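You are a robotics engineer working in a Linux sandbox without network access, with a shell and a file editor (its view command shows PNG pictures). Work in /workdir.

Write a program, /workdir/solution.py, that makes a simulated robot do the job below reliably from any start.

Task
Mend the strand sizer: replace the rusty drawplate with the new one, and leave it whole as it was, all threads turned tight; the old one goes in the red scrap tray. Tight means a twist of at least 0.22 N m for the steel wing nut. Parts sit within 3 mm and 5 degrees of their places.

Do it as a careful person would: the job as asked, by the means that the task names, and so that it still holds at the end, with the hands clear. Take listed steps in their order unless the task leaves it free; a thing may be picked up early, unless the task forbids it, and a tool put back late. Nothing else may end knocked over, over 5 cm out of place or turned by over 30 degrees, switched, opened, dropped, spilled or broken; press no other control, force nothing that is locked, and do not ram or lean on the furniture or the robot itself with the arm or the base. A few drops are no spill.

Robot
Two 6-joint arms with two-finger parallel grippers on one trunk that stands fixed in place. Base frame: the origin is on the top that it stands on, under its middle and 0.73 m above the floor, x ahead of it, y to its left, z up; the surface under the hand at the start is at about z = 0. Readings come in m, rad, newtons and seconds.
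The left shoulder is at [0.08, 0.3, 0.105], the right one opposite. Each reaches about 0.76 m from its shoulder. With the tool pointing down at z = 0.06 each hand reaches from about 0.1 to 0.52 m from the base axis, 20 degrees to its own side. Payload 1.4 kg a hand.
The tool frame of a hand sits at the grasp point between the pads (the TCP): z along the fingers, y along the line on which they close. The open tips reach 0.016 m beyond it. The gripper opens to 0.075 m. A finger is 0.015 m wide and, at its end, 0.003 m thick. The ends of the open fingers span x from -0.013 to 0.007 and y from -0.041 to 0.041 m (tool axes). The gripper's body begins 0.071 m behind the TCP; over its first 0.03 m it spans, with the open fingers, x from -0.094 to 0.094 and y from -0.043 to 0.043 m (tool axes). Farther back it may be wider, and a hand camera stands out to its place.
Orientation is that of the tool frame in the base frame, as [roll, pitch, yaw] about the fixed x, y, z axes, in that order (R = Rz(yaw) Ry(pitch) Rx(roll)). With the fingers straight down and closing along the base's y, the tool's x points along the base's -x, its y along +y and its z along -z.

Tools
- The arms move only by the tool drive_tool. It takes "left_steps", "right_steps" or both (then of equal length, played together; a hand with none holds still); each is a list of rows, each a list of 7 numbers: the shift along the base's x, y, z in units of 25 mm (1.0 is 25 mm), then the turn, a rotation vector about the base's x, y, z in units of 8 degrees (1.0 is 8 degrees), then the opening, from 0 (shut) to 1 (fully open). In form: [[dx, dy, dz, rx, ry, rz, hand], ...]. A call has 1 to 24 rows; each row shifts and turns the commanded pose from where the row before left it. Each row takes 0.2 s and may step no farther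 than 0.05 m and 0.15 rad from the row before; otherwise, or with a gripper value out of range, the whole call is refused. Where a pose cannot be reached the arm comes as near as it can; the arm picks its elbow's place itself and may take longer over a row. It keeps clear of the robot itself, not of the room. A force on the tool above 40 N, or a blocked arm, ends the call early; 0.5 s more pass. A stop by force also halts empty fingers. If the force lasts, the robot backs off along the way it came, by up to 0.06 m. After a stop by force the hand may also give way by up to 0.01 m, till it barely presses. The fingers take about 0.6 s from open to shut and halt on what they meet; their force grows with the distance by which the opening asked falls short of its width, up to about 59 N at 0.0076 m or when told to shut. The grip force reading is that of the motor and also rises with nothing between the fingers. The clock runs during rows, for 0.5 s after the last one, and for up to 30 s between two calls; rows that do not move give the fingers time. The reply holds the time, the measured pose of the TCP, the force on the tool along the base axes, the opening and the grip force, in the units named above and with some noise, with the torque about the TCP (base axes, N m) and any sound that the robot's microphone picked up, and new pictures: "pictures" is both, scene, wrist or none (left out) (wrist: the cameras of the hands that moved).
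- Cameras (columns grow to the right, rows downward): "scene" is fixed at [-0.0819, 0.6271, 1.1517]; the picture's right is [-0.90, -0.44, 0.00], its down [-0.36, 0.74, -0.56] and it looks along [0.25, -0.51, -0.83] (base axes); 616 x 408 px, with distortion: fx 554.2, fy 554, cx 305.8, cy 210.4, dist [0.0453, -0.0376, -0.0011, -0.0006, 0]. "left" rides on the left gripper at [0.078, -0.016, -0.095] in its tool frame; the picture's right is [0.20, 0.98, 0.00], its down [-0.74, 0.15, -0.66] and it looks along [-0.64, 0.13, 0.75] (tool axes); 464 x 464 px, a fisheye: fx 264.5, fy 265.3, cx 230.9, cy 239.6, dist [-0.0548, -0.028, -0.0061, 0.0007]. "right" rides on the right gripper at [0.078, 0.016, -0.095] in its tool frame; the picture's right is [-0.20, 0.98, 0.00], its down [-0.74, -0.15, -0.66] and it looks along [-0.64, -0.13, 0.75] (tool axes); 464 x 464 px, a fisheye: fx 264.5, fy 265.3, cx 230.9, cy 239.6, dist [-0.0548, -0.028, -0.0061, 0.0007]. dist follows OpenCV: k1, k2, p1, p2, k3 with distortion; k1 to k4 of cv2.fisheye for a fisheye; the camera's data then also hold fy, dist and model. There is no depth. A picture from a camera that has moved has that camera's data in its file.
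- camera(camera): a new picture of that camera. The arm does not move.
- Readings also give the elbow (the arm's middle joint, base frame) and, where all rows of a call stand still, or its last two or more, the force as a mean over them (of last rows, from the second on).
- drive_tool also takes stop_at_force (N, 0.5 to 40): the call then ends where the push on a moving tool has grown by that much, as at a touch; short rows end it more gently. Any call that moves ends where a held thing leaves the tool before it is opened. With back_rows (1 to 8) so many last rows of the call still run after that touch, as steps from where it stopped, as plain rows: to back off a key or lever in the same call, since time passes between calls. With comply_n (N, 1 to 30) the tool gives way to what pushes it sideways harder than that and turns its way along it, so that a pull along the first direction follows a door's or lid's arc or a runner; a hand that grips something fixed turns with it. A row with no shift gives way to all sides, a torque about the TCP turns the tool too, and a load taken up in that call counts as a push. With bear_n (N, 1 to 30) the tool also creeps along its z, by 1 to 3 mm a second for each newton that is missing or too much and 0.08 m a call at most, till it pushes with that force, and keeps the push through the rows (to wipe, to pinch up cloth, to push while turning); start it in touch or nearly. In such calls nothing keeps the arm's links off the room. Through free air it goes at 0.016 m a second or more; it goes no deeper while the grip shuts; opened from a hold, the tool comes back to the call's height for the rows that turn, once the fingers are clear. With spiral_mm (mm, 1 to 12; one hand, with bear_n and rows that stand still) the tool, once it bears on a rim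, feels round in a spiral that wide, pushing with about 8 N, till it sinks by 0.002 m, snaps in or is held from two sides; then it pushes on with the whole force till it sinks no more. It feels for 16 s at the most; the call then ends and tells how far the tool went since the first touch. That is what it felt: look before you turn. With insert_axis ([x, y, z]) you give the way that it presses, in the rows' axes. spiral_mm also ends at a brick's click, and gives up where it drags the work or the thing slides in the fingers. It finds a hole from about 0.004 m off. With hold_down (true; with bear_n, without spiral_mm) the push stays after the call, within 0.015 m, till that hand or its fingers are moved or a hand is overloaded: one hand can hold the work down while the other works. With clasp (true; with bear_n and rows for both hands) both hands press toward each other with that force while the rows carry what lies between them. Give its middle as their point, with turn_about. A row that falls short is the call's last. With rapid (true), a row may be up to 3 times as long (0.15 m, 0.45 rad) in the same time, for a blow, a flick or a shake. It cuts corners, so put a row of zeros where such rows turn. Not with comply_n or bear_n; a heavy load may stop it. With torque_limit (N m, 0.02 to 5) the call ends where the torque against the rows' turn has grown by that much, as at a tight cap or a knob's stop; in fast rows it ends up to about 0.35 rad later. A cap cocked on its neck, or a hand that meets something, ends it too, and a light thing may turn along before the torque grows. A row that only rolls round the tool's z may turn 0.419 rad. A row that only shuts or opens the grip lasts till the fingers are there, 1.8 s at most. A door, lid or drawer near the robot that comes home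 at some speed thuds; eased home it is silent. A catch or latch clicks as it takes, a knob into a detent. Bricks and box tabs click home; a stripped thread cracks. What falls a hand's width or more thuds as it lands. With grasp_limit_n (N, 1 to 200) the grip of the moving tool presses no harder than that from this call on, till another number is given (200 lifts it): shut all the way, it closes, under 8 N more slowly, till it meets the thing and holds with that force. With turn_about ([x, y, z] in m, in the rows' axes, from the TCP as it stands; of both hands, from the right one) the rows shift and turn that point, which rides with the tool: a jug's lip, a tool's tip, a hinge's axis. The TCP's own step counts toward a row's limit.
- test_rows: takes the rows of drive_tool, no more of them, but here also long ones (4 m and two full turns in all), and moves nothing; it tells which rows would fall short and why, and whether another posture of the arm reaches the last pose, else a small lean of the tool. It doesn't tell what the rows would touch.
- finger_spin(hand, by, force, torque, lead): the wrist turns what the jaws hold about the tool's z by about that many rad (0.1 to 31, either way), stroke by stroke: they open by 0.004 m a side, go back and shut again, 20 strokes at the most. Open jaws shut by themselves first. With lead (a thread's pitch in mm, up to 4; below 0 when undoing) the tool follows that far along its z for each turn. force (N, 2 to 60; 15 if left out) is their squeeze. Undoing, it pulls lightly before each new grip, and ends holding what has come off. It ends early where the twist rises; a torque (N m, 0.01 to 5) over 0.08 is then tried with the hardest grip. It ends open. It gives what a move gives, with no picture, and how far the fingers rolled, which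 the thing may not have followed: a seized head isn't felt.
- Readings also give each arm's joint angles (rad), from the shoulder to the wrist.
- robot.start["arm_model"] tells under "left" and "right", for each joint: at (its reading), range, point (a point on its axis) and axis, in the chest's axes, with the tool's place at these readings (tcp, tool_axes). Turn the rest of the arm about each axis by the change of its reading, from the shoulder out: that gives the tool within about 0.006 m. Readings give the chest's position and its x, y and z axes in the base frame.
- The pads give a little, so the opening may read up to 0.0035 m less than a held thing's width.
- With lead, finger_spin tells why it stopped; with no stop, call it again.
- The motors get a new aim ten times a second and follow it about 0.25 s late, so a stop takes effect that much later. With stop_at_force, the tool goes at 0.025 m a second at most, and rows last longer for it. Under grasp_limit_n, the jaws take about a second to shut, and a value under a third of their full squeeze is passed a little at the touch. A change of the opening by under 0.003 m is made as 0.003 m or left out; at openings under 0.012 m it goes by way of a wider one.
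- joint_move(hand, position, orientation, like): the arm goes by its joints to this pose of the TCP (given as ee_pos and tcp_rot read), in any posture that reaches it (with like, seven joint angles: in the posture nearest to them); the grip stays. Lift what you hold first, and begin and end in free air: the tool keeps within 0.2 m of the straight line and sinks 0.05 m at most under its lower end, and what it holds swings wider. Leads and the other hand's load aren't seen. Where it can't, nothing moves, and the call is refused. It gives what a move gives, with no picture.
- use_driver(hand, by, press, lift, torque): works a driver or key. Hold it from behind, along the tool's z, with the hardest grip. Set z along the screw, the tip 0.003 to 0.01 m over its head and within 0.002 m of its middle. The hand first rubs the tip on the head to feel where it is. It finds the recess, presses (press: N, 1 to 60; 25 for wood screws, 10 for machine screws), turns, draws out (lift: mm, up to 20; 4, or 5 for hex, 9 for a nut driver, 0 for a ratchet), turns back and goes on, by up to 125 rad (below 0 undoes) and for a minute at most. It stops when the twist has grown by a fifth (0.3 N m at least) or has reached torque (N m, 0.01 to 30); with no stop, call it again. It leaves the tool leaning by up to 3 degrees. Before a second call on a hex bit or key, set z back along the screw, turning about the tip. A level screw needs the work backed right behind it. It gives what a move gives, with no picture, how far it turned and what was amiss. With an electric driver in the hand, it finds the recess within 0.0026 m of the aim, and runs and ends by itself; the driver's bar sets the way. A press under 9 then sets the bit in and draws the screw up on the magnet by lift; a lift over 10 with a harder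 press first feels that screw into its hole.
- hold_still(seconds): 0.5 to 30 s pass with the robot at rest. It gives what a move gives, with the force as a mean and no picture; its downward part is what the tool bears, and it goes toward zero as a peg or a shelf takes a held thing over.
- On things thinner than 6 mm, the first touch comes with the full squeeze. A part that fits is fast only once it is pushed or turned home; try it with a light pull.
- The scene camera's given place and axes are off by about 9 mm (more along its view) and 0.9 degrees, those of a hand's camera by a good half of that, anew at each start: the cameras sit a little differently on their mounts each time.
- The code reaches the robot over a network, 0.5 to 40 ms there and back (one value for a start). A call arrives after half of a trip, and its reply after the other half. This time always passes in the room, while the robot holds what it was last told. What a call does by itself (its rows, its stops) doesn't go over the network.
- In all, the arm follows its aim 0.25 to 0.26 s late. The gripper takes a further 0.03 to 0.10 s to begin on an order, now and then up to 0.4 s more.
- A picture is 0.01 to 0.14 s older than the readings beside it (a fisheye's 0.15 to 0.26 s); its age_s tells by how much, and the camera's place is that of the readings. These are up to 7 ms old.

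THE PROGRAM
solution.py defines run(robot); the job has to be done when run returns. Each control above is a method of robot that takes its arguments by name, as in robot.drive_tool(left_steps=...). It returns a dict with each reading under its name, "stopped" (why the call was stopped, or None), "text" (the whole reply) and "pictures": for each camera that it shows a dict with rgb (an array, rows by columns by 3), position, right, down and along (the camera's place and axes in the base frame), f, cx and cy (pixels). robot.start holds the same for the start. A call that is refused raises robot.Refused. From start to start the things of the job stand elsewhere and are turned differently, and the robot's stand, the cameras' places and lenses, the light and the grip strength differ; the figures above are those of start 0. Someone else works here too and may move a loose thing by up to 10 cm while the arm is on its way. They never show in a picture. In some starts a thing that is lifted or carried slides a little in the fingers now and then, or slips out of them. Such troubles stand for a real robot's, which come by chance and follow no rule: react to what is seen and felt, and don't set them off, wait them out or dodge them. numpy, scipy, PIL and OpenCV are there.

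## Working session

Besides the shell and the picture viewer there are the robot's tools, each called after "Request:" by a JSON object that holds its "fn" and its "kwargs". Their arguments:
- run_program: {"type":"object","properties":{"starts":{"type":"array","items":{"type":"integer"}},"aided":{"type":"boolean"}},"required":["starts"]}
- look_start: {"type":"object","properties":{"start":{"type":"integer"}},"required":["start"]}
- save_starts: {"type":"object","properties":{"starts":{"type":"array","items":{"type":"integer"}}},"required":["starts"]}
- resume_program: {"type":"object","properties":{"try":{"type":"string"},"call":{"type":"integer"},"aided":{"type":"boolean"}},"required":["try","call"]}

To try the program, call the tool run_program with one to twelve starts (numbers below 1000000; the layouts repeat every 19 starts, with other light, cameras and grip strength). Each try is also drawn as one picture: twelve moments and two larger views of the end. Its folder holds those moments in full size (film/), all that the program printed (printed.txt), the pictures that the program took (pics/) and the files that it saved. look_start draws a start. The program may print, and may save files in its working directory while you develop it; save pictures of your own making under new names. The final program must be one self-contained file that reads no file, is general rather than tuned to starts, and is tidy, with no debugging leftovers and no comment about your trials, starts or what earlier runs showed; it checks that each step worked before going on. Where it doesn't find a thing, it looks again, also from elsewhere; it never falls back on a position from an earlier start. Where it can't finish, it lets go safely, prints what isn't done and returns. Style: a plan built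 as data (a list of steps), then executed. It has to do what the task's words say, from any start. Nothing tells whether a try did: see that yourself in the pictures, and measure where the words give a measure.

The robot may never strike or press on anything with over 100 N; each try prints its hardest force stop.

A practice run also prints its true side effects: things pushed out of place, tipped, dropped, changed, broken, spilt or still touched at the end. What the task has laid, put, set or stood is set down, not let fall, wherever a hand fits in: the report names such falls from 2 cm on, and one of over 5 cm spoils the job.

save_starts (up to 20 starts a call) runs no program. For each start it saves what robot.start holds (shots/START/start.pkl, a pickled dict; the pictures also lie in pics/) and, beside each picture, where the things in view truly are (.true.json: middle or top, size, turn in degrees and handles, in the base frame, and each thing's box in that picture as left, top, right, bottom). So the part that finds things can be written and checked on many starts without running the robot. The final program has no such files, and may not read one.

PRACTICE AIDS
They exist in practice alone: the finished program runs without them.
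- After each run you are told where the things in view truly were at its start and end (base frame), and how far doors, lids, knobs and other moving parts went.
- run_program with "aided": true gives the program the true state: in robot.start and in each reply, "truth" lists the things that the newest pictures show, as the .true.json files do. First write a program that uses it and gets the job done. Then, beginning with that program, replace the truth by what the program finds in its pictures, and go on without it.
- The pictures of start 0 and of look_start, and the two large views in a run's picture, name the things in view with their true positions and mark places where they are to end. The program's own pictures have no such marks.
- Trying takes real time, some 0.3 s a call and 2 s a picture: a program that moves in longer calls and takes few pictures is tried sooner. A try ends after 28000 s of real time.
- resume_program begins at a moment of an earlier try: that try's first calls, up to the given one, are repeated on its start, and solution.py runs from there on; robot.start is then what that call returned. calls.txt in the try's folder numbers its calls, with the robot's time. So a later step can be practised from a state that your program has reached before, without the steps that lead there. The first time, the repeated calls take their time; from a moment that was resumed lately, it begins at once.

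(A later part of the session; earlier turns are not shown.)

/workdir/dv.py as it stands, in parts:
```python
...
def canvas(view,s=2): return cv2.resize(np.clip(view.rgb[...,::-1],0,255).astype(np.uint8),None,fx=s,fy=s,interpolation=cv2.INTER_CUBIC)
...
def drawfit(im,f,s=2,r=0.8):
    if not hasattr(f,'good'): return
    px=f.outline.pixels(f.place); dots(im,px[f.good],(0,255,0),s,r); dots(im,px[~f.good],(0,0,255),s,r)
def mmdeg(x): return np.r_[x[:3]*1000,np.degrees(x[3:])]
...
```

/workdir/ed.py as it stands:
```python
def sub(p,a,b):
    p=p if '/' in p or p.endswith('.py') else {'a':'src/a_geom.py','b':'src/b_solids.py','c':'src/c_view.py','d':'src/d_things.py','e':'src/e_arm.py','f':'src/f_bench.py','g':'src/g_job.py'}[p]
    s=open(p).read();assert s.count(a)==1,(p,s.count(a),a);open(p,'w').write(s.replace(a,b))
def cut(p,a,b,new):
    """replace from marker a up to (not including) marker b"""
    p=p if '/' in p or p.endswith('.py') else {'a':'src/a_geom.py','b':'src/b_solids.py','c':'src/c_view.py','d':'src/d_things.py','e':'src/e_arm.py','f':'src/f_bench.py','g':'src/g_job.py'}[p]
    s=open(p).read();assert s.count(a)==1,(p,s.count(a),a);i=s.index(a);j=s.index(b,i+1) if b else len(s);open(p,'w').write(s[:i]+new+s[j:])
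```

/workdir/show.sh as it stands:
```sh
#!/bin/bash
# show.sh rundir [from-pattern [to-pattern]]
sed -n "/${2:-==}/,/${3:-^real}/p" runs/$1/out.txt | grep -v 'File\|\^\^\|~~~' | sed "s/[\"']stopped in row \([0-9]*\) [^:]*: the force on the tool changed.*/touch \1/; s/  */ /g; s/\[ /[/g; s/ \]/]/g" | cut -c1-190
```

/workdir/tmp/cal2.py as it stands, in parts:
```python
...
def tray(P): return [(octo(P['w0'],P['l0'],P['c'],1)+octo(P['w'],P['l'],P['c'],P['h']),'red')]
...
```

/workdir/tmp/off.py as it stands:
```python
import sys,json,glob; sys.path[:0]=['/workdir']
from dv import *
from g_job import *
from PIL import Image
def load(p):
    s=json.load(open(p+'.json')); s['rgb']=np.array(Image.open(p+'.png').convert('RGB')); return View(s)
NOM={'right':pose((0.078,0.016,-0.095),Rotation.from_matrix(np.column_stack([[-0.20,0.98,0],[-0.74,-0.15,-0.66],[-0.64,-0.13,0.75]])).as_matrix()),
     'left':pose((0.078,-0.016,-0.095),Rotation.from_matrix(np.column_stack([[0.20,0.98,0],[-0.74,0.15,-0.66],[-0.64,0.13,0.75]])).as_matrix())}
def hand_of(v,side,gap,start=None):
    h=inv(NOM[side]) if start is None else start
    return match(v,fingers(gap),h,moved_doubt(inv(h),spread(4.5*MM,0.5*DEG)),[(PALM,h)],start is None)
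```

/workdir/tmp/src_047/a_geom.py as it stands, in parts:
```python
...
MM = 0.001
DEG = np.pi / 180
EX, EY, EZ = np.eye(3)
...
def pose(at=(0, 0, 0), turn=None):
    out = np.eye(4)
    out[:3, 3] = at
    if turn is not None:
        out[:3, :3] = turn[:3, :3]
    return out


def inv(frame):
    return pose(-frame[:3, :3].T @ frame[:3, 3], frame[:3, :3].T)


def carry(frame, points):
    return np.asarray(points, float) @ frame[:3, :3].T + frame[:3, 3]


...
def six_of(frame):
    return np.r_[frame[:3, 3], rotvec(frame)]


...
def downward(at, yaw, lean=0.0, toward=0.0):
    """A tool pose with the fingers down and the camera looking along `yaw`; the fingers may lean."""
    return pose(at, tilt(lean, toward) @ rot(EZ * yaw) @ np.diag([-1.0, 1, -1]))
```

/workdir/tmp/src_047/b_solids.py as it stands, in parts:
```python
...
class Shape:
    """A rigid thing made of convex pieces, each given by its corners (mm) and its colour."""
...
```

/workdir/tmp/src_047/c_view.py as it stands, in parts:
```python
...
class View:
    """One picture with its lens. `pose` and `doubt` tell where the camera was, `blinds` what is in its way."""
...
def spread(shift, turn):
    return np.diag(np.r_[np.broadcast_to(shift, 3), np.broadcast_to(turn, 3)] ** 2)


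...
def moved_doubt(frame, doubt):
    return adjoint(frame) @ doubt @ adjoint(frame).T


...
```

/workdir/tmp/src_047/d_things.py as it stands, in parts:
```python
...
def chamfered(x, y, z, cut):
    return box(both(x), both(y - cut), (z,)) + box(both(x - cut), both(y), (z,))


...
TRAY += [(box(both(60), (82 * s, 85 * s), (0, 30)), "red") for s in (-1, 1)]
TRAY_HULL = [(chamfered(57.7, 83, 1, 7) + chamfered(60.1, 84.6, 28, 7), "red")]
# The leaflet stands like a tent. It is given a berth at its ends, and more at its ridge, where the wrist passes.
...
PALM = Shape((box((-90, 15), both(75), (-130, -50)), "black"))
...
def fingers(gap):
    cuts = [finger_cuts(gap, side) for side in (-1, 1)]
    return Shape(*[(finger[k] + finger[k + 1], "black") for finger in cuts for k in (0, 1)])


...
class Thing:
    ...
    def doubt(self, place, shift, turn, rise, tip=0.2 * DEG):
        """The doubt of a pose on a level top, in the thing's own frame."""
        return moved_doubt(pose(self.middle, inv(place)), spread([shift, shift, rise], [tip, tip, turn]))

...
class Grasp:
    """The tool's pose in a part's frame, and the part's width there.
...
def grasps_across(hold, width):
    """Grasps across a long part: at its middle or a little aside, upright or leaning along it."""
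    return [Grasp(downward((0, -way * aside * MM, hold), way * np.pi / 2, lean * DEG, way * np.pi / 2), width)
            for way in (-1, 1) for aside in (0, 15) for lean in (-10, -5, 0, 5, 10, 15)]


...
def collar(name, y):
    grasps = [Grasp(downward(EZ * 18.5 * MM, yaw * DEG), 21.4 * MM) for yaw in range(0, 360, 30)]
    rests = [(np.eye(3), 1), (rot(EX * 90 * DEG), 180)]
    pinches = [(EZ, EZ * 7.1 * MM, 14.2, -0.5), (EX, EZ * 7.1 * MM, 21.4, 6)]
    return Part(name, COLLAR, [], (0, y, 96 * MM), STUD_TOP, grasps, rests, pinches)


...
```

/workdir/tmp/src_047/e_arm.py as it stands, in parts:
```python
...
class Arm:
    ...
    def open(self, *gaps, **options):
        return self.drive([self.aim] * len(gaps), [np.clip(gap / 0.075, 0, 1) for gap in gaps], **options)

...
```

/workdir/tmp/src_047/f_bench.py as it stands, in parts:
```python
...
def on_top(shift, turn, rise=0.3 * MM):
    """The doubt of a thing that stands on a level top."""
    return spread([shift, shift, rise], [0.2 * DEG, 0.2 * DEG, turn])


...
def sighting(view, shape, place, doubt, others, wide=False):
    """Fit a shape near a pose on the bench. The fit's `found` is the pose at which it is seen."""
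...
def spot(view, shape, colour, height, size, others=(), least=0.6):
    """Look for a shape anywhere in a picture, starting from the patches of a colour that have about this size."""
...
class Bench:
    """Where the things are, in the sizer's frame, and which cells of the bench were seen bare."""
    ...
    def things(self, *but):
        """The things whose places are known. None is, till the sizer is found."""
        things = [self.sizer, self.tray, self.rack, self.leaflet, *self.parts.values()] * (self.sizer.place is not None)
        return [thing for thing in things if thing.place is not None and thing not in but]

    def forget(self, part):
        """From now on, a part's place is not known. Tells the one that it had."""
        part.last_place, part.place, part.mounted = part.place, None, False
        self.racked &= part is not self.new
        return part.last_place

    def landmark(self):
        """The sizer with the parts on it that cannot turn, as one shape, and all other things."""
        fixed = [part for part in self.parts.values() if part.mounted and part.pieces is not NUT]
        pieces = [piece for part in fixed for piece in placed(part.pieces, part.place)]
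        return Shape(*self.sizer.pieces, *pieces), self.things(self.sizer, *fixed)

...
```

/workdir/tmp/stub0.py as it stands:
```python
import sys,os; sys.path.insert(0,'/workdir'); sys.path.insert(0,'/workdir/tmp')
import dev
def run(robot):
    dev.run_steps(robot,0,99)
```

```bash
cd /workdir && cat > tmp/qtray2.py <<'E'
from off import *
cases=pickle.load(open('tmp/traycases.pkl','rb'))
def ch(x,y,z,c): return chamfered(x,y,z,c)
M={'now':TRAY_HULL,
 'rim':TRAY_HULL+[(ch(57,81.5,28.1,5.5)+ch(57,81.5,20,5.5),'red')],
 'rim30':[(ch(57.7,83,1,7)+ch(60.1,84.8,29.5,7),'red'),(ch(57,81.8,29.6,5.5)+ch(57,81.8,20,5.5),'red')],
 }
if len(sys.argv)>1: M={k:M[k] for k in sys.argv[1:]}
views=[]
b=Bench(); b.sizer.place=pose()
for n,d in cases[::2]:
    v=View(d['shot']); v.pose,v.doubt=d['pose'],d['doubt']
    v.blinds=[(fingers(d['gap']),d['hand']),(PALM,d['hand']),(b.parts['rusty plate'].shape,d['hand']@d['held'])]
    views.append((n,v,d['places']['scrap tray']))
R='runs/048_start254/pics/'
h=hand_of(load(R+'012_left'),'left',0.075).place
for n in ('292','311'):
    v=load(R+n+'_left'); v.pose=pose((-0.23,0.09,0))@v.read
    v.blinds=[(fingers(.003),h),(PALM,h),(b.parts['rusty plate'].shape,h@inv(grasps_across(50*MM,3*MM)[2].tool))]
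    v.doubt=spread(10*MM,3*DEG)
    f=sighting(v,b.tray.looks,pose((.02,.26,0)),on_top(8*MM,6*DEG,3*MM),[b.sizer],True)
    v.pose=pose((.019,.26,-.002))@inv(f.place); v.doubt=views[0][1].doubt
    views.append(('254_'+n,v,pose((.019,.26,-.002))))
pickle.dump(views,open('tmp/trayviews.pkl','wb'))
for k,P in M.items():
    S=Shape(*P); res=[]
    for n,v,pl in views:
        f=sighting(v,S,pl,b.tray.doubt(pl,2*MM,2*DEG,MM),[b.sizer]); res.append((f.match,f.firm,*(f.found[:3,3]*1000)))
    a=np.array(res); print(k,'match',np.sort(a[:,0])[:6],np.median(a[:,0]).round(2),'firm',np.sort(a[:,1])[:6],np.median(a[:,1]).round(2),'pos',a[:-2,2:].mean(0),a[:-2,2:].std(0),'254',a[-2:,:2].ravel())
E
export OMP_NUM_THREADS=1 OPENBLAS_NUM_THREADS=1; timeout 500 python3 tmp/qtray2.py
```

```text
now match [0.58 0.65 0.66 0.7  0.7  0.71] 0.82 firm [0.15 0.16 0.25 0.46 0.49 0.57] 0.73 pos [ 19.25 261.15  -2.73] [1.23 1.26 1.14] 254 [0.7  0.25 0.65 0.16]
rim match [0.51 0.52 0.54 0.61 0.61 0.61] 0.79 firm [0.16 0.17 0.21 0.24 0.27 0.36] 0.69 pos [ 19.07 261.16  -2.17] [1.11 0.98 1.38] 254 [0.83 0.67 0.83 0.7 ]
rim30 match [0.47 0.52 0.52 0.52 0.53 0.53] 0.71 firm [0.02 0.08 0.1  0.16 0.17 0.18] 0.55 pos [ 19.04 261.04  -3.1 ] [1.06 0.9  1.33] 254 [0.81 0.69 0.82 0.71]
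```

```bash
cd /workdir && cat > tmp/qtray3.py <<'E'
from off import *
views=pickle.load(open('tmp/trayviews.pkl','rb'))
def ch(x,y,z,c): return chamfered(x,y,z,c)
M={'now':TRAY_HULL,
 'soft':[(ch(57.7,83,1,7)+ch(60.1,84.6,28,7)+ch(59.6,84.1,28.5,7),'red')],
 'soft29':[(ch(57.7,83,1,7)+ch(60.1,84.8,29,7)+ch(59.1,83.8,30,7),'red')],
 'soft29b':[(ch(57.7,82.7,1,7)+ch(60,85,29,7)+ch(59,84,30,7),'red')],
 'soft0':[(ch(57.2,82.2,0.5,7)+ch(60,85,29,7)+ch(59,84,30,7),'red')],
 }
b=Bench(); b.sizer.place=pose()
for k,P in M.items():
    S=Shape(*P); res=[]
    for n,v,pl in views:
        f=sighting(v,S,pl,b.tray.doubt(pl,2*MM,2*DEG,MM),[b.sizer]); res.append((f.match,f.firm,*(f.found[:3,3]*1000),f.count))
    a=np.array(res); print(k,'match',np.sort(a[:,0])[:5],np.median(a[:,0]).round(2),'firm',np.sort(a[:,1])[:5],np.median(a[:,1]).round(2),'pos',a[:-2,2:5].mean(0),a[:-2,2:5].std(0),'n',a[:,5].min(),'254',a[-2:,:2].ravel())
E
export OMP_NUM_THREADS=1 OPENBLAS_NUM_THREADS=1; timeout 500 python3 tmp/qtray3.py
```

```text
now match [0.58 0.65 0.66 0.7  0.7 ] 0.82 firm [0.15 0.16 0.25 0.46 0.49] 0.73 pos [ 19.25 261.15  -2.73] [1.23 1.26 1.14] n 168.0 254 [0.7  0.25 0.65 0.16]
soft match [0.66 0.7  0.72 0.75 0.76] 0.83 firm [0.46 0.49 0.59 0.6  0.61] 0.74 pos [ 19.25 261.27  -2.72] [1.23 1.11 1.15] n 168.0 254 [0.84 0.66 0.84 0.68]
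soft29 match [0.65 0.68 0.7  0.73 0.75] 0.84 firm [0.47 0.51 0.6  0.65 0.65] 0.77 pos [ 19.09 261.15  -3.4 ] [1.04 1.04 1.35] n 160.0 254 [0.85 0.67 0.83 0.68]
soft29b match [0.66 0.68 0.69 0.74 0.75] 0.84 firm [0.51 0.54 0.61 0.66 0.66] 0.81 pos [ 19.06 261.04  -3.31] [1.02 1.01 1.38] n 159.0 254 [0.84 0.69 0.82 0.68]
soft0 match [0.66 0.68 0.69 0.74 0.75] 0.84 firm [0.51 0.54 0.61 0.64 0.65] 0.81 pos [ 19.06 261.05  -3.31] [1.02 1.02 1.38] n 159.0 254 [0.81 0.65 0.79 0.64]
```

```bash
cd /workdir && cat > tmp/q255.py <<'E'
from off import *
R='runs/048_start255/pics/'
h=hand_of(load(R+'026_right'),'right',0.075).place
b=Bench(); b.sizer.place=pose()
for n in b.parts:
    if n!='new plate': b.forget(b.parts[n])
b.new.place,b.new.mounted,b.racked=b.new.home,True,False
bar=b.parts['clamp bar']; ims=[]
for n,gap in (('398',.055),('403',.075),('405',.075),('408',.075),('412',.055),('433',.055)):
    v=load(R+n+'_right'); v.pose=pose((-0.28,0.04,0))@v.read; v.doubt=spread(10*MM,3*DEG)
    v.blinds=[(fingers(gap),h),(PALM,h)]
    bar.place,bar.mounted=bar.home,False
    sh,oth=b.landmark(); f=sighting(v,sh,pose(),spread(.5*MM,.2*DEG),oth,True)
    v.pose=inv(f.place); v.doubt=moved_doubt(f.place,spread(.5*MM,.2*DEG))
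    f=sighting(v,sh,pose(),spread(.5*MM,.2*DEG),oth,False); v.pose=inv(f.place)
    doubt=spread([.5*MM,.5*MM,2*MM],np.array([1.5,1.5,1])*DEG)
    gs=[sighting(v,bar.shape,bar.home,doubt,b.things(bar),w) for w in (False,True)]
    print(n,'sizer',round(f.match,2),f.count,[(round(g.match,2),g.count,abs(carry(inv(bar.home)@g.found,bar.points)-bar.points).max(0)*1000) for g in gs], mmdeg(six_of(gs[0].found)))
    im=canvas(v,2);drawfit(im,f);drawfit(im,gs[0]);ims.append(im)
cv2.imwrite('tmp/sh.jpg',np.hstack([ims[0],ims[1]]))
E
export OMP_NUM_THREADS=1 OPENBLAS_NUM_THREADS=1; timeout 300 python3 tmp/q255.py; grep -h "  seated" runs/03[4-9]_*/out.txt runs/04*/out.txt | awk '{print $4,$5,$6}' | sort | uniq -c
```

```text
398 sizer 0.97 271 [(np.float64(0.95), 314, array([0.31, 0.45, 1.46])), (np.float64(0.93), 211, array([0.87, 0.48, 0.66]))] [ 0.24 -0.26 80.44  0.6  -0.16 -0.05]
403 sizer 0.91 333 [(np.float64(0.97), 309, array([1.1 , 0.51, 0.54])), (np.float64(0.97), 290, array([1.21, 0.48, 0.82]))] [ 0.65 -0.43 79.59 -0.05  0.18 -0.25]
405 sizer 0.75 283 [(np.float64(0.99), 322, array([0.94, 0.39, 0.39])), (np.float64(0.99), 322, array([1.  , 0.36, 0.52]))] [ 0.63 -0.3  79.85  0.15 -0.03 -0.19]
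408 sizer 1.0 245 [(np.float64(0.99), 212, array([0.9 , 0.11, 0.5 ])), (np.float64(0.99), 211, array([0.92, 0.18, 0.37]))] [ 0.38 -0.01 80.13 -0.16  0.39 -0.25]
412 sizer 0.95 225 [(np.float64(0.92), 295, array([0.59, 0.46, 1.39])), (np.float64(0.9), 276, array([0.64, 0.46, 1.47]))] [ 0.38 -0.42 78.88 -0.16  0.05 -0.12]
433 sizer 0.98 250 [(np.float64(0.94), 365, array([0.29, 0.55, 0.41])), (np.float64(0.91), 249, array([0.5 , 0.58, 0.47]))] [ 0.23 -0.51 79.81  0.11 -0.14 -0.04]
     32 clamp bar True
     30 left collar True
      6 new plate False
     34 new plate True
     31 right collar True
      3 rusty plate False
```

View /workdir/tmp/sh.jpg

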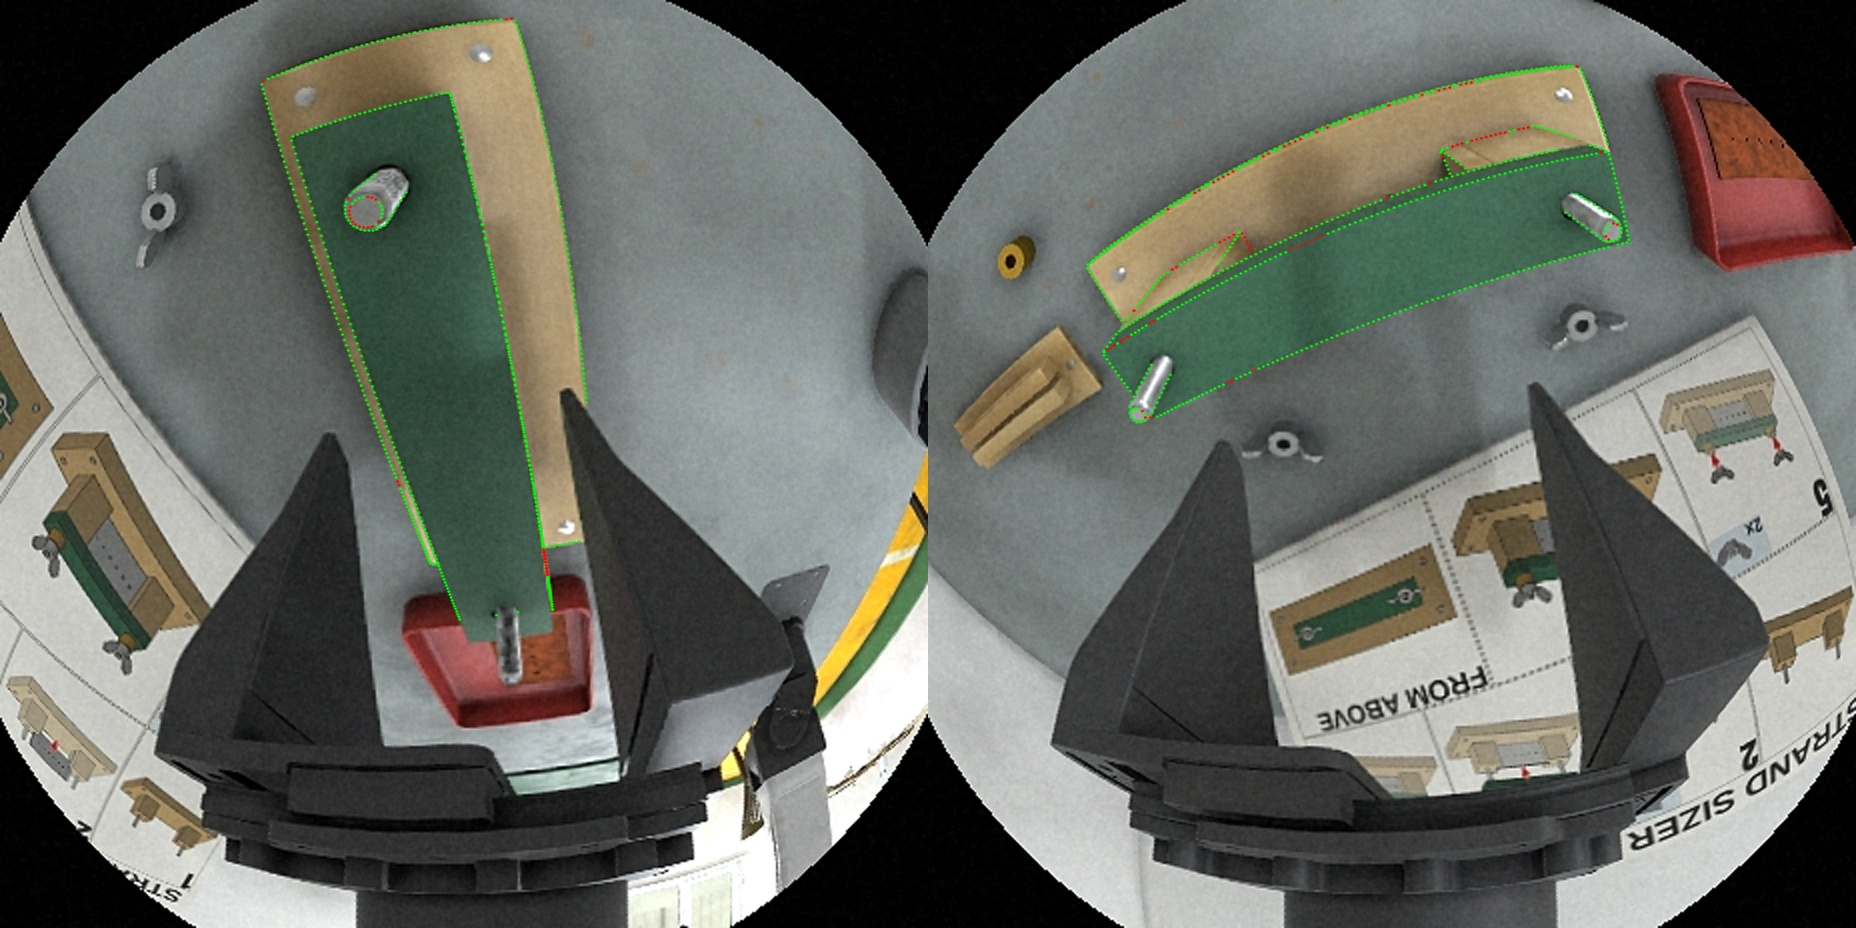

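```bash
cd /workdir && python3 - <<'E'
from ed import *
sub('d','Grasp(downward(EZ * 18.5 * MM, yaw * DEG), 21.4 * MM)','Grasp(downward(EZ * 19.5 * MM, yaw * DEG), 21.4 * MM)')
sub('d','TRAY_HULL = [(chamfered(57.7, 83, 1, 7) + chamfered(60.1, 84.6, 28, 7), "red")]',
 '# The tray is known by its silhouette alone, so the rim is bevelled: its inner and outer edges look alike.\n'
 'TRAY_HULL = [(chamfered(57.7, 83, 1, 7) + chamfered(60.1, 84.6, 28, 7) + chamfered(59.6, 84.1, 28.5, 7), "red")]')
E
diff -r src tmp/src_047 | grep -v pycache; cat > tmp/qtray4.py <<'E'
from off import *
import os
OLD=Shape((chamfered(57.7, 83, 1, 7) + chamfered(60.1, 84.6, 28, 7), "red"))
for r in sorted(glob.glob('runs/038_start*'))+sorted(glob.glob('runs/03[45]_start*'))[:8]:
    fs=sorted(glob.glob(r+'/views/*.pkl'))[:3]
    if not fs or int(os.path.basename(fs[0])[:4])>20: continue
    b=Bench(); b.sizer.place=pose(); vs=[]
    for p in fs:
        d=pickle.load(open(p,'rb')); v=View(d['shot']); v.pose,v.doubt=d['pose'],d['doubt']; v.blinds=[(fingers(d['gap']),d['hand']),(PALM,d['hand'])]; vs.append(v)
    out=[]
    for S in (OLD,b.tray.looks):
        fits=[spot(v,S,'red',0.6*b.tray.size[2],np.sort(b.tray.size[:2]),b.things(),0.4) for v in vs]
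        out.append([(round(float(f.match),2),f.count) if f else None for f in fits])
    print(r[5:],*out)
E
export OMP_NUM_THREADS=1 OPENBLAS_NUM_THREADS=1; timeout 550 python3 tmp/qtray4.py
```

```text
diff -r src/d_things.py tmp/src_047/d_things.py
40,41c40
< # The tray is known by its silhouette alone, so the rim is bevelled: its inner and outer edges look alike.
< TRAY_HULL = [(chamfered(57.7, 83, 1, 7) + chamfered(60.1, 84.6, 28, 7) + chamfered(59.6, 84.1, 28.5, 7), "red")]
---
> TRAY_HULL = [(chamfered(57.7, 83, 1, 7) + chamfered(60.1, 84.6, 28, 7), "red")]
179c178
<     grasps = [Grasp(downward(EZ * 19.5 * MM, yaw * DEG), 21.4 * MM) for yaw in range(0, 360, 30)]
---
>     grasps = [Grasp(downward(EZ * 18.5 * MM, yaw * DEG), 21.4 * MM) for yaw in range(0, 360, 30)]
038_start184 [(0.53, 140), (0.75, 193), (0.78, 209)] [(0.73, 143), (0.77, 141), (0.85, 176)]
038_start190 [(0.9, 191), (0.79, 213), (0.88, 192)] [(0.9, 191), (0.81, 158), (0.92, 162)]
038_start191 [(0.94, 166), (0.83, 216), (0.77, 194)] [(0.94, 166), (0.83, 161), (0.78, 133)]
038_start192 [None, (0.82, 193), (0.9, 150)] [None, (0.83, 135), (0.89, 100)]
038_start193 [(0.98, 200), (0.82, 219), (0.92, 244)] [(0.98, 200), (0.83, 166), (0.93, 164)]
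038_start194 [None, (0.72, 171), (0.8, 206)] [None, (0.73, 123), (0.83, 136)]
038_start195 [(0.78, 211), (0.75, 161), (0.87, 202)] [(0.86, 165), (0.75, 133), (0.87, 133)]
038_start196 [(0.91, 190), (0.78, 207), (0.88, 231)] [(0.91, 190), (0.81, 158), (0.94, 163)]
038_start197 [None, (0.85, 175), (0.83, 211)] [None, (0.85, 175), (0.83, 163)]
038_start198 [(0.76, 215), (0.82, 180), (0.79, 213)] [(0.86, 176), (0.82, 144), (0.79, 139)]
038_start199 [None, (0.85, 198), (0.93, 129)] [(0.51, 79), (0.86, 141), (0.94, 87)]
038_start200 [(0.81, 224), (0.8, 179), (0.85, 216)] [(0.83, 169), (0.81, 143), (0.85, 145)]
```

```bash
cd /workdir && cp tmp/stub0.py solution.py
```

```text
(no output)
```

Request:
{"fn": "run_program", "kwargs": {"starts": [252,253,254,255,263,264,265,266,267,268,269,270], "aided": true}}

```text
start 252: the program ran to its end; ended at 958 s after 560 calls; force stops 0; side effects: none; picture: runs/051_start252/film.png
truly, at the start (base frame, m): new drawplate middle [0.28, -0.24, 0.034], turned -90.0 degrees; green clamp bar middle [0.28, 0.01, 0.088], turned -90.0 degrees; brass collar middle [0.28, 0.084, 0.103], turned -90.0 degrees; brass collar middle [0.28, -0.064, 0.103], turned -90.0 degrees; steel wing nut middle [0.28, 0.084, 0.122], turned -90.0 degrees; steel wing nut middle [0.28, -0.064, 0.122], turned -90.0 degrees; rusty drawplate middle [0.28, 0.01, 0.052], turned -90.0 degrees; sizer scrap top [0.3, 0.27, 0.004], turned -90.0 degrees; red scrap tray middle [0.3, 0.27, 0.015], turned -90.0 degrees; leaflet middle [0.594, 0.038, 0.133], turned -100.0 degrees
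truly, at the end (base frame, m): new drawplate middle [0.28, 0.009, 0.052], turned -90.0 degrees; green clamp bar middle [0.28, 0.011, 0.088], turned -90.0 degrees; brass collar middle [0.28, 0.084, 0.103], turned -49.0 degrees; brass collar middle [0.28, -0.065, 0.103], turned -13.0 degrees; steel wing nut middle [0.28, 0.084, 0.122], turned 17.0 degrees; steel wing nut middle [0.28, -0.064, 0.122], turned -80.0 degrees; rusty drawplate middle [0.279, 0.271, 0.005], turned -89.0 degrees; sizer scrap top [0.3, 0.27, 0.004], turned -90.0 degrees; red scrap tray middle [0.3, 0.27, 0.015], turned -90.0 degrees; leaflet middle [0.594, 0.038, 0.133], turned -100.0 degrees

start 253: the program ran to its end; ended at 950 s after 558 calls; force stops 0; side effects: none; picture: runs/051_start253/film.png
truly, at the start (base frame, m): new drawplate middle [0.23, -0.29, 0.034], turned -90.0 degrees; green clamp bar middle [0.23, -0.04, 0.088], turned -90.0 degrees; brass collar middle [0.23, 0.034, 0.103], turned -90.0 degrees; brass collar middle [0.23, -0.114, 0.103], turned -90.0 degrees; steel wing nut middle [0.23, 0.034, 0.122], turned -90.0 degrees; steel wing nut middle [0.23, -0.114, 0.122], turned -90.0 degrees; rusty drawplate middle [0.23, -0.04, 0.052], turned -90.0 degrees; sizer scrap top [0.25, 0.22, 0.004], turned -90.0 degrees; red scrap tray middle [0.25, 0.22, 0.015], turned -90.0 degrees; leaflet middle [0.502, -0.111, 0.133], turned -74.0 degrees; narrow key stave middle [0.335, 0.72, 0.073], turned 180.0 degrees
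truly, at the end (base frame, m): new drawplate middle [0.23, -0.04, 0.052], turned -90.0 degrees; green clamp bar middle [0.231, -0.04, 0.088], turned -90.0 degrees; brass collar middle [0.23, 0.034, 0.103], turned -28.0 degrees; brass collar middle [0.23, -0.115, 0.103], turned -130.0 degrees; steel wing nut middle [0.23, 0.034, 0.122], turned 7.0 degrees; steel wing nut middle [0.23, -0.114, 0.122], turned -76.0 degrees; rusty drawplate middle [0.233, 0.221, 0.005], turned -87.0 degrees; sizer scrap top [0.25, 0.22, 0.004], turned -90.0 degrees; red scrap tray middle [0.25, 0.22, 0.015], turned -90.0 degrees; leaflet middle [0.502, -0.111, 0.133], turned -74.0 degrees

start 254: the program ran to its end; ended at 903 s after 560 calls; force stops 0; side effects: none; picture: runs/051_start254/film.png
truly, at the start (base frame, m): new drawplate middle [0.23, -0.34, 0.034], turned -90.0 degrees; green clamp bar middle [0.23, -0.09, 0.088], turned -90.0 degrees; brass collar middle [0.23, -0.016, 0.103], turned -90.0 degrees; brass collar middle [0.23, -0.164, 0.103], turned -90.0 degrees; steel wing nut middle [0.23, -0.016, 0.122], turned -90.0 degrees; steel wing nut middle [0.23, -0.164, 0.122], turned -90.0 degrees; sizer scrap top [0.25, 0.17, 0.004], turned -90.0 degrees; red scrap tray middle [0.25, 0.17, 0.015], turned -90.0 degrees; leaflet middle [0.493, -0.006, 0.133], turned -101.0 degrees; narrow key stave middle [0.335, 0.67, 0.073], turned 180.0 degrees
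truly, at the end (base frame, m): new drawplate middle [0.23, -0.09, 0.052], turned -90.0 degrees; green clamp bar middle [0.23, -0.089, 0.088], turned -90.0 degrees; brass collar middle [0.23, -0.016, 0.103], turned -122.0 degrees; brass collar middle [0.23, -0.164, 0.103], turned -143.0 degrees; steel wing nut middle [0.23, -0.016, 0.122], turned -67.0 degrees; steel wing nut middle [0.23, -0.164, 0.122], turned -77.0 degrees; rusty drawplate middle [0.224, 0.175, 0.005], turned -92.0 degrees; sizer scrap top [0.25, 0.17, 0.004], turned -90.0 degrees; red scrap tray middle [0.25, 0.17, 0.015], turned -90.0 degrees; leaflet middle [0.493, -0.006, 0.133], turned -101.0 degrees

start 255: the program ran to its end; ended at 885 s after 539 calls; force stops 0; side effects: none; picture: runs/051_start255/film.png
truly, at the start (base frame, m): new drawplate middle [0.28, -0.29, 0.034], turned -90.0 degrees; green clamp bar middle [0.28, -0.04, 0.088], turned -90.0 degrees; brass collar middle [0.28, 0.034, 0.103], turned -90.0 degrees; brass collar middle [0.28, -0.114, 0.103], turned -90.0 degrees; steel wing nut middle [0.28, 0.034, 0.122], turned -90.0 degrees; steel wing nut middle [0.28, -0.114, 0.122], turned -90.0 degrees; rusty drawplate middle [0.28, -0.04, 0.052], turned -90.0 degrees; sizer scrap top [0.3, 0.22, 0.004], turned -90.0 degrees; red scrap tray middle [0.3, 0.22, 0.015], turned -90.0 degrees; leaflet middle [0.545, -0.004, 0.133], turned -79.0 degrees; narrow key stave middle [0.385, 0.72, 0.073], turned 180.0 degrees
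truly, at the end (base frame, m): new drawplate middle [0.28, -0.041, 0.052], turned -90.0 degrees; green clamp bar middle [0.28, -0.04, 0.088], turned -90.0 degrees; brass collar middle [0.28, 0.034, 0.103], turned -52.0 degrees; brass collar middle [0.28, -0.113, 0.103], turned 2.0 degrees; steel wing nut middle [0.28, 0.034, 0.122], turned 16.0 degrees; steel wing nut middle [0.28, -0.114, 0.122], turned -91.0 degrees; rusty drawplate middle [0.283, 0.222, 0.005], turned -89.0 degrees; sizer scrap top [0.3, 0.22, 0.004], turned -90.0 degrees; red scrap tray middle [0.3, 0.22, 0.015], turned -90.0 degrees; narrow key stave middle [0.385, 0.72, 0.073], turned 180.0 degrees; leaflet middle [0.545, -0.004, 0.133], turned -79.0 degrees

start 263: the program ran to its end; ended at 910 s after 556 calls; force stops 0; side effects: none; picture: runs/051_start263/film.png
truly, at the start (base frame, m): new drawplate middle [0.23, -0.29, 0.034], turned -90.0 degrees; green clamp bar middle [0.23, -0.04, 0.088], turned -90.0 degrees; brass collar middle [0.23, 0.034, 0.103], turned -90.0 degrees; brass collar middle [0.23, -0.114, 0.103], turned -90.0 degrees; steel wing nut middle [0.23, 0.034, 0.122], turned -90.0 degrees; steel wing nut middle [0.23, -0.114, 0.122], turned -90.0 degrees; rusty drawplate middle [0.23, -0.04, 0.052], turned -90.0 degrees; sizer scrap top [0.25, 0.22, 0.004], turned -90.0 degrees; red scrap tray middle [0.25, 0.22, 0.015], turned -90.0 degrees; leaflet middle [0.576, -0.048, 0.133], turned -77.0 degrees; narrow key stave middle [0.335, 0.72, 0.073], turned 180.0 degrees
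truly, at the end (base frame, m): new drawplate middle [0.23, -0.04, 0.052], turned -90.0 degrees; green clamp bar middle [0.23, -0.04, 0.088], turned -90.0 degrees; brass collar middle [0.23, 0.034, 0.103], turned -87.0 degrees; brass collar middle [0.23, -0.114, 0.103], turned -131.0 degrees; steel wing nut middle [0.23, 0.034, 0.122], turned -7.0 degrees; steel wing nut middle [0.23, -0.114, 0.122], turned -81.0 degrees; rusty drawplate middle [0.229, 0.22, 0.005], turned -88.0 degrees; sizer scrap top [0.25, 0.22, 0.004], turned -90.0 degrees; red scrap tray middle [0.25, 0.22, 0.015], turned -90.0 degrees; leaflet middle [0.576, -0.048, 0.133], turned -77.0 degrees

start 264: the program ran to its end; ended at 869 s after 563 calls; force stops 0; side effects: none; picture: runs/051_start264/film.png
truly, at the start (base frame, m): new drawplate middle [0.28, -0.24, 0.034], turned -90.0 degrees; green clamp bar middle [0.28, 0.01, 0.088], turned -90.0 degrees; brass collar middle [0.28, 0.084, 0.103], turned -90.0 degrees; brass collar middle [0.28, -0.064, 0.103], turned -90.0 degrees; steel wing nut middle [0.28, 0.084, 0.122], turned -90.0 degrees; steel wing nut middle [0.28, -0.064, 0.122], turned -90.0 degrees; sizer scrap top [0.3, 0.27, 0.004], turned -90.0 degrees; red scrap tray middle [0.3, 0.27, 0.015], turned -90.0 degrees; leaflet middle [0.566, -0.117, 0.133], turned -109.0 degrees
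truly, at the end (base frame, m): new drawplate middle [0.28, 0.009, 0.052], turned -90.0 degrees; green clamp bar middle [0.279, 0.011, 0.088], turned -90.0 degrees; brass collar middle [0.28, 0.084, 0.103], turned -45.0 degrees; brass collar middle [0.28, -0.064, 0.103], turned -13.0 degrees; steel wing nut middle [0.28, 0.084, 0.122], turned 4.0 degrees; steel wing nut middle [0.28, -0.064, 0.122], turned -82.0 degrees; rusty drawplate middle [0.285, 0.27, 0.005], turned -90.0 degrees; sizer scrap top [0.3, 0.27, 0.004], turned -90.0 degrees; red scrap tray middle [0.3, 0.27, 0.015], turned -90.0 degrees; leaflet middle [0.566, -0.117, 0.133], turned -109.0 degrees

start 265: the program ran to its end; ended at 868 s after 541 calls; force stops 0; side effects: none; picture: runs/051_start265/film.png
truly, at the start (base frame, m): new drawplate middle [0.28, -0.29, 0.034], turned -90.0 degrees; green clamp bar middle [0.28, -0.04, 0.088], turned -90.0 degrees; brass collar middle [0.28, 0.034, 0.103], turned -90.0 degrees; steel wing nut middle [0.28, 0.034, 0.122], turned -90.0 degrees; steel wing nut middle [0.28, -0.114, 0.122], turned -90.0 degrees; rusty drawplate middle [0.28, -0.04, 0.052], turned -90.0 degrees; sizer scrap top [0.3, 0.22, 0.004], turned -90.0 degrees; red scrap tray middle [0.3, 0.22, 0.015], turned -90.0 degrees; leaflet middle [0.56, 0.004, 0.133], turned -82.0 degrees; narrow key stave middle [0.385, 0.72, 0.073], turned 180.0 degrees
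truly, at the end (base frame, m): new drawplate middle [0.28, -0.04, 0.052], turned -90.0 degrees; green clamp bar middle [0.281, -0.039, 0.088], turned -90.0 degrees; brass collar middle [0.28, 0.035, 0.103], turned -51.0 degrees; brass collar middle [0.28, -0.114, 0.103], turned -18.0 degrees; steel wing nut middle [0.28, 0.034, 0.122], turned 0.0 degrees; steel wing nut middle [0.28, -0.114, 0.122], turned -87.0 degrees; rusty drawplate middle [0.282, 0.219, 0.005], turned -90.0 degrees; sizer scrap top [0.3, 0.22, 0.004], turned -90.0 degrees; red scrap tray middle [0.3, 0.22, 0.015], turned -90.0 degrees; narrow key stave middle [0.385, 0.72, 0.073], turned 180.0 degrees; leaflet middle [0.56, 0.004, 0.133], turned -82.0 degrees

start 266: the program ran to its end; ended at 970 s after 610 calls; force stops 0; side effects: none; picture: runs/051_start266/film.png
truly, at the start (base frame, m): new drawplate middle [0.23, -0.29, 0.034], turned -90.0 degrees; green clamp bar middle [0.23, -0.04, 0.088], turned -90.0 degrees; brass collar middle [0.23, 0.034, 0.103], turned -90.0 degrees; brass collar middle [0.23, -0.114, 0.103], turned -90.0 degrees; steel wing nut middle [0.23, 0.034, 0.122], turned -90.0 degrees; steel wing nut middle [0.23, -0.114, 0.122], turned -90.0 degrees; sizer scrap top [0.25, 0.22, 0.004], turned -90.0 degrees; red scrap tray middle [0.25, 0.22, 0.015], turned -90.0 degrees; leaflet middle [0.525, -0.066, 0.133], turned -109.0 degrees; narrow key stave middle [0.335, 0.72, 0.073], turned 180.0 degrees
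truly, at the end (base frame, m): new drawplate middle [0.23, -0.04, 0.052], turned -90.0 degrees; green clamp bar middle [0.231, -0.04, 0.088], turned -90.0 degrees; brass collar middle [0.23, 0.035, 0.103], turned -60.0 degrees; brass collar middle [0.23, -0.115, 0.103], turned -132.0 degrees; steel wing nut middle [0.23, 0.034, 0.122], turned -8.0 degrees; steel wing nut middle [0.23, -0.114, 0.122], turned -84.0 degrees; rusty drawplate middle [0.231, 0.22, 0.005], turned -88.0 degrees; sizer scrap top [0.25, 0.22, 0.004], turned -90.0 degrees; red scrap tray middle [0.25, 0.22, 0.015], turned -90.0 degrees; leaflet middle [0.525, -0.066, 0.133], turned -109.0 degrees

start 267: the program ran to its end; ended at 931 s after 564 calls; force stops 0; side effects: none; picture: runs/051_start267/film.png
truly, at the start (base frame, m): new drawplate middle [0.23, -0.29, 0.034], turned -90.0 degrees; green clamp bar middle [0.23, -0.04, 0.088], turned -90.0 degrees; brass collar middle [0.23, 0.034, 0.103], turned -90.0 degrees; brass collar middle [0.23, -0.114, 0.103], turned -90.0 degrees; steel wing nut middle [0.23, 0.034, 0.122], turned -90.0 degrees; steel wing nut middle [0.23, -0.114, 0.122], turned -90.0 degrees; rusty drawplate middle [0.23, -0.04, 0.052], turned -90.0 degrees; sizer scrap top [0.25, 0.22, 0.004], turned -90.0 degrees; red scrap tray middle [0.25, 0.22, 0.015], turned -90.0 degrees; leaflet middle [0.521, -0.058, 0.133], turned -109.0 degrees; narrow key stave middle [0.335, 0.72, 0.073], turned 180.0 degrees
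truly, at the end (base frame, m): new drawplate middle [0.23, -0.04, 0.052], turned -90.0 degrees; green clamp bar middle [0.231, -0.04, 0.088], turned -90.0 degrees; brass collar middle [0.229, 0.034, 0.103], turned -86.0 degrees; brass collar middle [0.23, -0.115, 0.103], turned -133.0 degrees; steel wing nut middle [0.23, 0.034, 0.122], turned 12.0 degrees; steel wing nut middle [0.23, -0.114, 0.122], turned -79.0 degrees; rusty drawplate middle [0.229, 0.219, 0.005], turned -89.0 degrees; sizer scrap top [0.25, 0.22, 0.004], turned -90.0 degrees; red scrap tray middle [0.25, 0.22, 0.015], turned -90.0 degrees; leaflet middle [0.521, -0.058, 0.133], turned -109.0 degrees; narrow key stave middle [0.335, 0.72, 0.073], turned 180.0 degrees

start 268: the program ran to its end; ended at 893 s after 560 calls; force stops 0; side effects: none; picture: runs/051_start268/film.png
truly, at the start (base frame, m): new drawplate middle [0.28, -0.19, 0.034], turned -90.0 degrees; green clamp bar middle [0.28, 0.06, 0.088], turned -90.0 degrees; brass collar middle [0.28, 0.134, 0.103], turned -90.0 degrees; brass collar middle [0.28, -0.014, 0.103], turned -90.0 degrees; steel wing nut middle [0.28, 0.134, 0.122], turned -90.0 degrees; steel wing nut middle [0.28, -0.014, 0.122], turned -90.0 degrees; rusty drawplate middle [0.28, 0.06, 0.052], turned -90.0 degrees; sizer scrap top [0.3, 0.32, 0.004], turned -90.0 degrees; red scrap tray middle [0.3, 0.32, 0.015], turned -90.0 degrees; leaflet middle [0.592, -0.07, 0.133], turned -71.0 degrees
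truly, at the end (base frame, m): new drawplate middle [0.28, 0.06, 0.052], turned -90.0 degrees; green clamp bar middle [0.281, 0.06, 0.088], turned -90.0 degrees; brass collar middle [0.28, 0.133, 0.103], turned 168.0 degrees; brass collar middle [0.28, -0.014, 0.103], turned -127.0 degrees; steel wing nut middle [0.28, 0.134, 0.122], turned 18.0 degrees; steel wing nut middle [0.28, -0.014, 0.122], turned -79.0 degrees; rusty drawplate middle [0.281, 0.32, 0.005], turned 92.0 degrees; sizer scrap top [0.3, 0.32, 0.004], turned -90.0 degrees; red scrap tray middle [0.3, 0.32, 0.015], turned -90.0 degrees; leaflet middle [0.592, -0.07, 0.133], turned -71.0 degrees

start 269: the program ran to its end; ended at 878 s after 562 calls; force stops 0; side effects: none; picture: runs/051_start269/film.png
truly, at the start (base frame, m): new drawplate middle [0.23, -0.29, 0.034], turned -90.0 degrees; green clamp bar middle [0.23, -0.04, 0.088], turned -90.0 degrees; brass collar middle [0.23, 0.034, 0.103], turned -90.0 degrees; brass collar middle [0.23, -0.114, 0.103], turned -90.0 degrees; steel wing nut middle [0.23, 0.034, 0.122], turned -90.0 degrees; steel wing nut middle [0.23, -0.114, 0.122], turned -90.0 degrees; rusty drawplate middle [0.23, -0.04, 0.052], turned -90.0 degrees; sizer scrap top [0.25, 0.22, 0.004], turned -90.0 degrees; red scrap tray middle [0.25, 0.22, 0.015], turned -90.0 degrees; leaflet middle [0.49, -0.01, 0.133], turned -89.0 degrees; narrow key stave middle [0.335, 0.72, 0.073], turned 180.0 degrees
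truly, at the end (base frame, m): new drawplate middle [0.23, -0.04, 0.052], turned -90.0 degrees; green clamp bar middle [0.23, -0.041, 0.088], turned -91.0 degrees; brass collar middle [0.23, 0.034, 0.103], turned -59.0 degrees; brass collar middle [0.23, -0.114, 0.103], turned -132.0 degrees; steel wing nut middle [0.23, 0.034, 0.122], turned -8.0 degrees; steel wing nut middle [0.23, -0.114, 0.122], turned -82.0 degrees; rusty drawplate middle [0.232, 0.224, 0.005], turned -87.0 degrees; sizer scrap top [0.25, 0.22, 0.004], turned -90.0 degrees; red scrap tray middle [0.25, 0.22, 0.015], turned -90.0 degrees; leaflet middle [0.49, -0.01, 0.133], turned -89.0 degrees

start 270: the program ran to its end; ended at 941 s after 635 calls; force stops 0; side effects: none; picture: runs/051_start270/film.png
truly, at the start (base frame, m): new drawplate middle [0.28, -0.24, 0.034], turned -90.0 degrees; green clamp bar middle [0.28, 0.01, 0.088], turned -90.0 degrees; brass collar middle [0.28, 0.084, 0.103], turned -90.0 degrees; brass collar middle [0.28, -0.064, 0.103], turned -90.0 degrees; steel wing nut middle [0.28, 0.084, 0.122], turned -90.0 degrees; steel wing nut middle [0.28, -0.064, 0.122], turned -90.0 degrees; rusty drawplate middle [0.28, 0.01, 0.052], turned -90.0 degrees; sizer scrap top [0.3, 0.27, 0.004], turned -90.0 degrees; red scrap tray middle [0.3, 0.27, 0.015], turned -90.0 degrees; leaflet middle [0.538, 0.068, 0.133], turned -110.0 degrees
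truly, at the end (base frame, m): new drawplate middle [0.28, 0.01, 0.052], turned -90.0 degrees; green clamp bar middle [0.281, 0.01, 0.088], turned -90.0 degrees; brass collar middle [0.281, 0.085, 0.103], turned -44.0 degrees; brass collar middle [0.279, -0.064, 0.103], turned -162.0 degrees; steel wing nut middle [0.28, 0.084, 0.122], turned -170.0 degrees; steel wing nut middle [0.28, -0.064, 0.122], turned -77.0 degrees; rusty drawplate middle [0.283, 0.271, 0.005], turned -88.0 degrees; sizer scrap top [0.3, 0.27, 0.004], turned -90.0 degrees; red scrap tray middle [0.3, 0.27, 0.015], turned -90.0 degrees; leaflet middle [0.538, 0.068, 0.133], turned -110.0 degrees
```

```bash
cd /workdir && cp tmp/solution_047.py solution.py; for d in runs/051_start*; do echo "$d: $(grep -h 'Trouble\|GAVE' $d/out.txt | tr '\n' ';')"; done
```

```text
runs/051_start252: 
runs/051_start253: 
runs/051_start254: 
runs/051_start255: 
runs/051_start263: 
runs/051_start264: 
runs/051_start265: 
runs/051_start266: Trouble: the clamp bar is not where it was;
runs/051_start267: 
runs/051_start268: 
runs/051_start269: 
runs/051_start270: Trouble: the clamp bar is not where it was;
```

```bash
cd /workdir && cmp solution.py tmp/solution_047.py && echo "solution.py = 047"; diff -rq src tmp/src_047 | grep -v pycache; ./show.sh 051_start255 "== 8" "== 9" | grep "look\|seated\|felt\|lower"; echo; for p in "clamp bar" "new plate" "collar"; do grep -h "  seated.*$p" runs/051_*/out.txt | sed 's/  */ /g' | cut -d' ' -f5-; done; grep -h "  tighten" runs/051_*/out.txt | sed 's/.*Tz //; s/ gap.*//' | sort -n | tr '\n' ' '
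```

```text
solution.py = 047
Files src/d_things.py and tmp/src_047/d_things.py differ
 look 311 right tool [-102.82 -20.9 42.75] located True jump [-0.97 -0.86 -0.68 -0.19 0.19 -0.02]
 look 314 right tool [-100.72 -16.38 22.76] located True jump [0.3 -0.66 0.26 -0.11 -0.03 0.01]
 look 318 right tool [-101.35 -16.32 44.49] located True jump [-0.72 -0.5 -0.61 -0.08 0.18 -0.05]
 felt True held [-15.27 -0.12 19.25] change [0.41 -0.08 0.05 0.05 -0.02 0.11] at [-101.25 -1.02 25.26 0.13 0.13 0.18]
 look 322 right tool [-2.21 -16.7 153.53] located True jump [-1.87 0.55 -0.25 -0.02 0.33 0.11]
 felt True held [-14.77 -0.15 19.18] change [0.02 -0.5 0.07 -0.34 -0.3 -0.12] at [-1.85 -1.91 134.36 -0.24 -0.71 -0.14]
 look 324 right tool [0.8 -15.35 151.77] located True jump [0.98 -0.32 0.09 -0.05 -0.19 0.05]
 felt True held [-14.76 -0.18 19.15] change [0.04 -0.01 0.04 -0.07 -0.19 -0.03] at [1.11 -0.47 132.72 -0.01 -0.91 0.16]
 lower #331 t=548.4 above -2.1 tool [0.15 -14.6 137.97] roll 43 lag [-0.1 -2.2 -0.4] F [0.1 -0.1 -0.9] Tz 0.02 gap 33.1
 lower #333 t=551.9 above 0.6 tool [-0.52 -14.8 99.64] roll 42 lag [0. 0. 0.] F [-0.6 -0.8 -0.8] Tz -0.02 gap 33.1
 look 337 right tool [1.22 -15.36 120.94] located True jump [0.51 -0.18 -1.27 -0.02 -0.05 -0.12]
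 seated #337 t=555.0 clamp bar True [0.02 -0.29 80.22 0. 0. -0.19]

clamp bar True [-0.25 0.59 79.33 0. 0. -0.32]
clamp bar True [ 0.59 -0.14 80.01 -0. -0. -0.07]
clamp bar True [ 0.22 0.52 80.3 -0. 0. -0.08]
clamp bar True [ 0.02 -0.29 80.22 0. 0. -0.19]
clamp bar True [ 0.07 0.21 79.44 -0. -0. -0.16]
clamp bar True [-0.48 0.46 79.37 0. -0. -0.28]
clamp bar True [ 0.51 0.56 80.21 -0. 0. 0.15]
clamp bar True [ 0.23 0.14 79.26 0. 0. 0.18]
clamp bar True [ 0.21 -0.17 80.59 0. -0. -0.15]
clamp bar True [ 0.42 -0.31 80.38 0. 0. -0.26]
clamp bar True [ 0.2 -0.93 80.05 0. -0. -0.57]
clamp bar True [ 0.37 0.38 79.76 -0. 0. 0.07]
new plate True [-0.16 -0. 23.53 0. 0. 0.1 ]
new plate True [ 0.16 0. 24.29 0. -0. -0.12]
new plate True [-0.17 -0. 23.19 0. 0. 0.17]
new plate True [ 0.41 0. 23.84 -0. 0. -0.08]
new plate True [ 0.24 0. 23.69 0. 0. -0.12]
new plate True [ 0.13 0. 23.48 -0. 0. 0.01]
new plate True [ 0.3 0. 23.64 0. -0. 0.1 ]
new plate True [ 0.46 0. 23.99 0. 0. 0.13]
new plate True [ 0.32 0. 23.62 0. 0. -0.13]
new plate True [ 0.18 -0.15 24.48 0. -0. 0.38]
new plate True [-0.04 -0. 23.32 -0. 0. 0.06]
new plate True [ 0.33 0. 23.84 0. 0. -0.13]
right collar True [ 0.08 -74.24 96. 0. -0. -0. ]
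left collar True [ 0.22 74.32 95.77 -0. -0. 0.01]
right collar True [ -0.06 -74.16 95.34 0. -0. -0. ]
left collar True [-0.23 74.07 95.48 -0. -0. 0. ]
right collar True [ -0.06 -73.57 95.86 0. -0. 0.41]
left collar True [-0.29 74.05 95.51 0. -0. 0.03]
right collar True [ 0.53 -72.94 96.37 0. -0. 0.36]
left collar True [-0.07 74.06 96.23 -0. -0. -0. ]
right collar True [ 0.32 -73.76 95.91 0. -0. 0.47]
left collar True [-0.09 74.12 95.91 -0. -0. 0.01]
right collar True [ 0.59 -73.52 97.68 0. -0. -0.02]
left collar True [-0.16 73.85 96.56 -0. -0. 0. ]
right collar True [ -0.03 -73.76 95.31 0. -0. 0.3 ]
left collar True [-0.05 74.09 96.02 -0. -0. 0. ]
right collar True [ 0.22 -74.21 96.37 0. -0. -0. ]
left collar True [ 0.08 74.13 95.05 -0. -0. -0.11]
right collar True [ -0.09 -74.21 95.26 0. -0. 0. ]
left collar True [-0.26 73.87 96.21 -0. -0. -0. ]
right collar True [ -0.32 -73.9 95.88 0. -0. 0.01]
left collar True [-0.18 73.79 96.12 0. -0. 0. ]
right collar True [ -0.05 -73.92 96.5 0. -0. 0.01]
left collar True [ 0.23 74.28 96.1 -0. -0. -0.01]
right collar True [ -0.28 -73.88 95.6 -0. -0. -0. ]
left collar True [ 0.72 73.81 95.41 -0. -0. 0.13]
0.51 0.53 0.53 0.54 0.54 0.54 0.54 0.57 0.61 0.63 0.66 0.66 0.79 0.81 0.83 0.85 0.86 0.86 0.87 0.87 0.89 0.90 0.94 0.95 
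```

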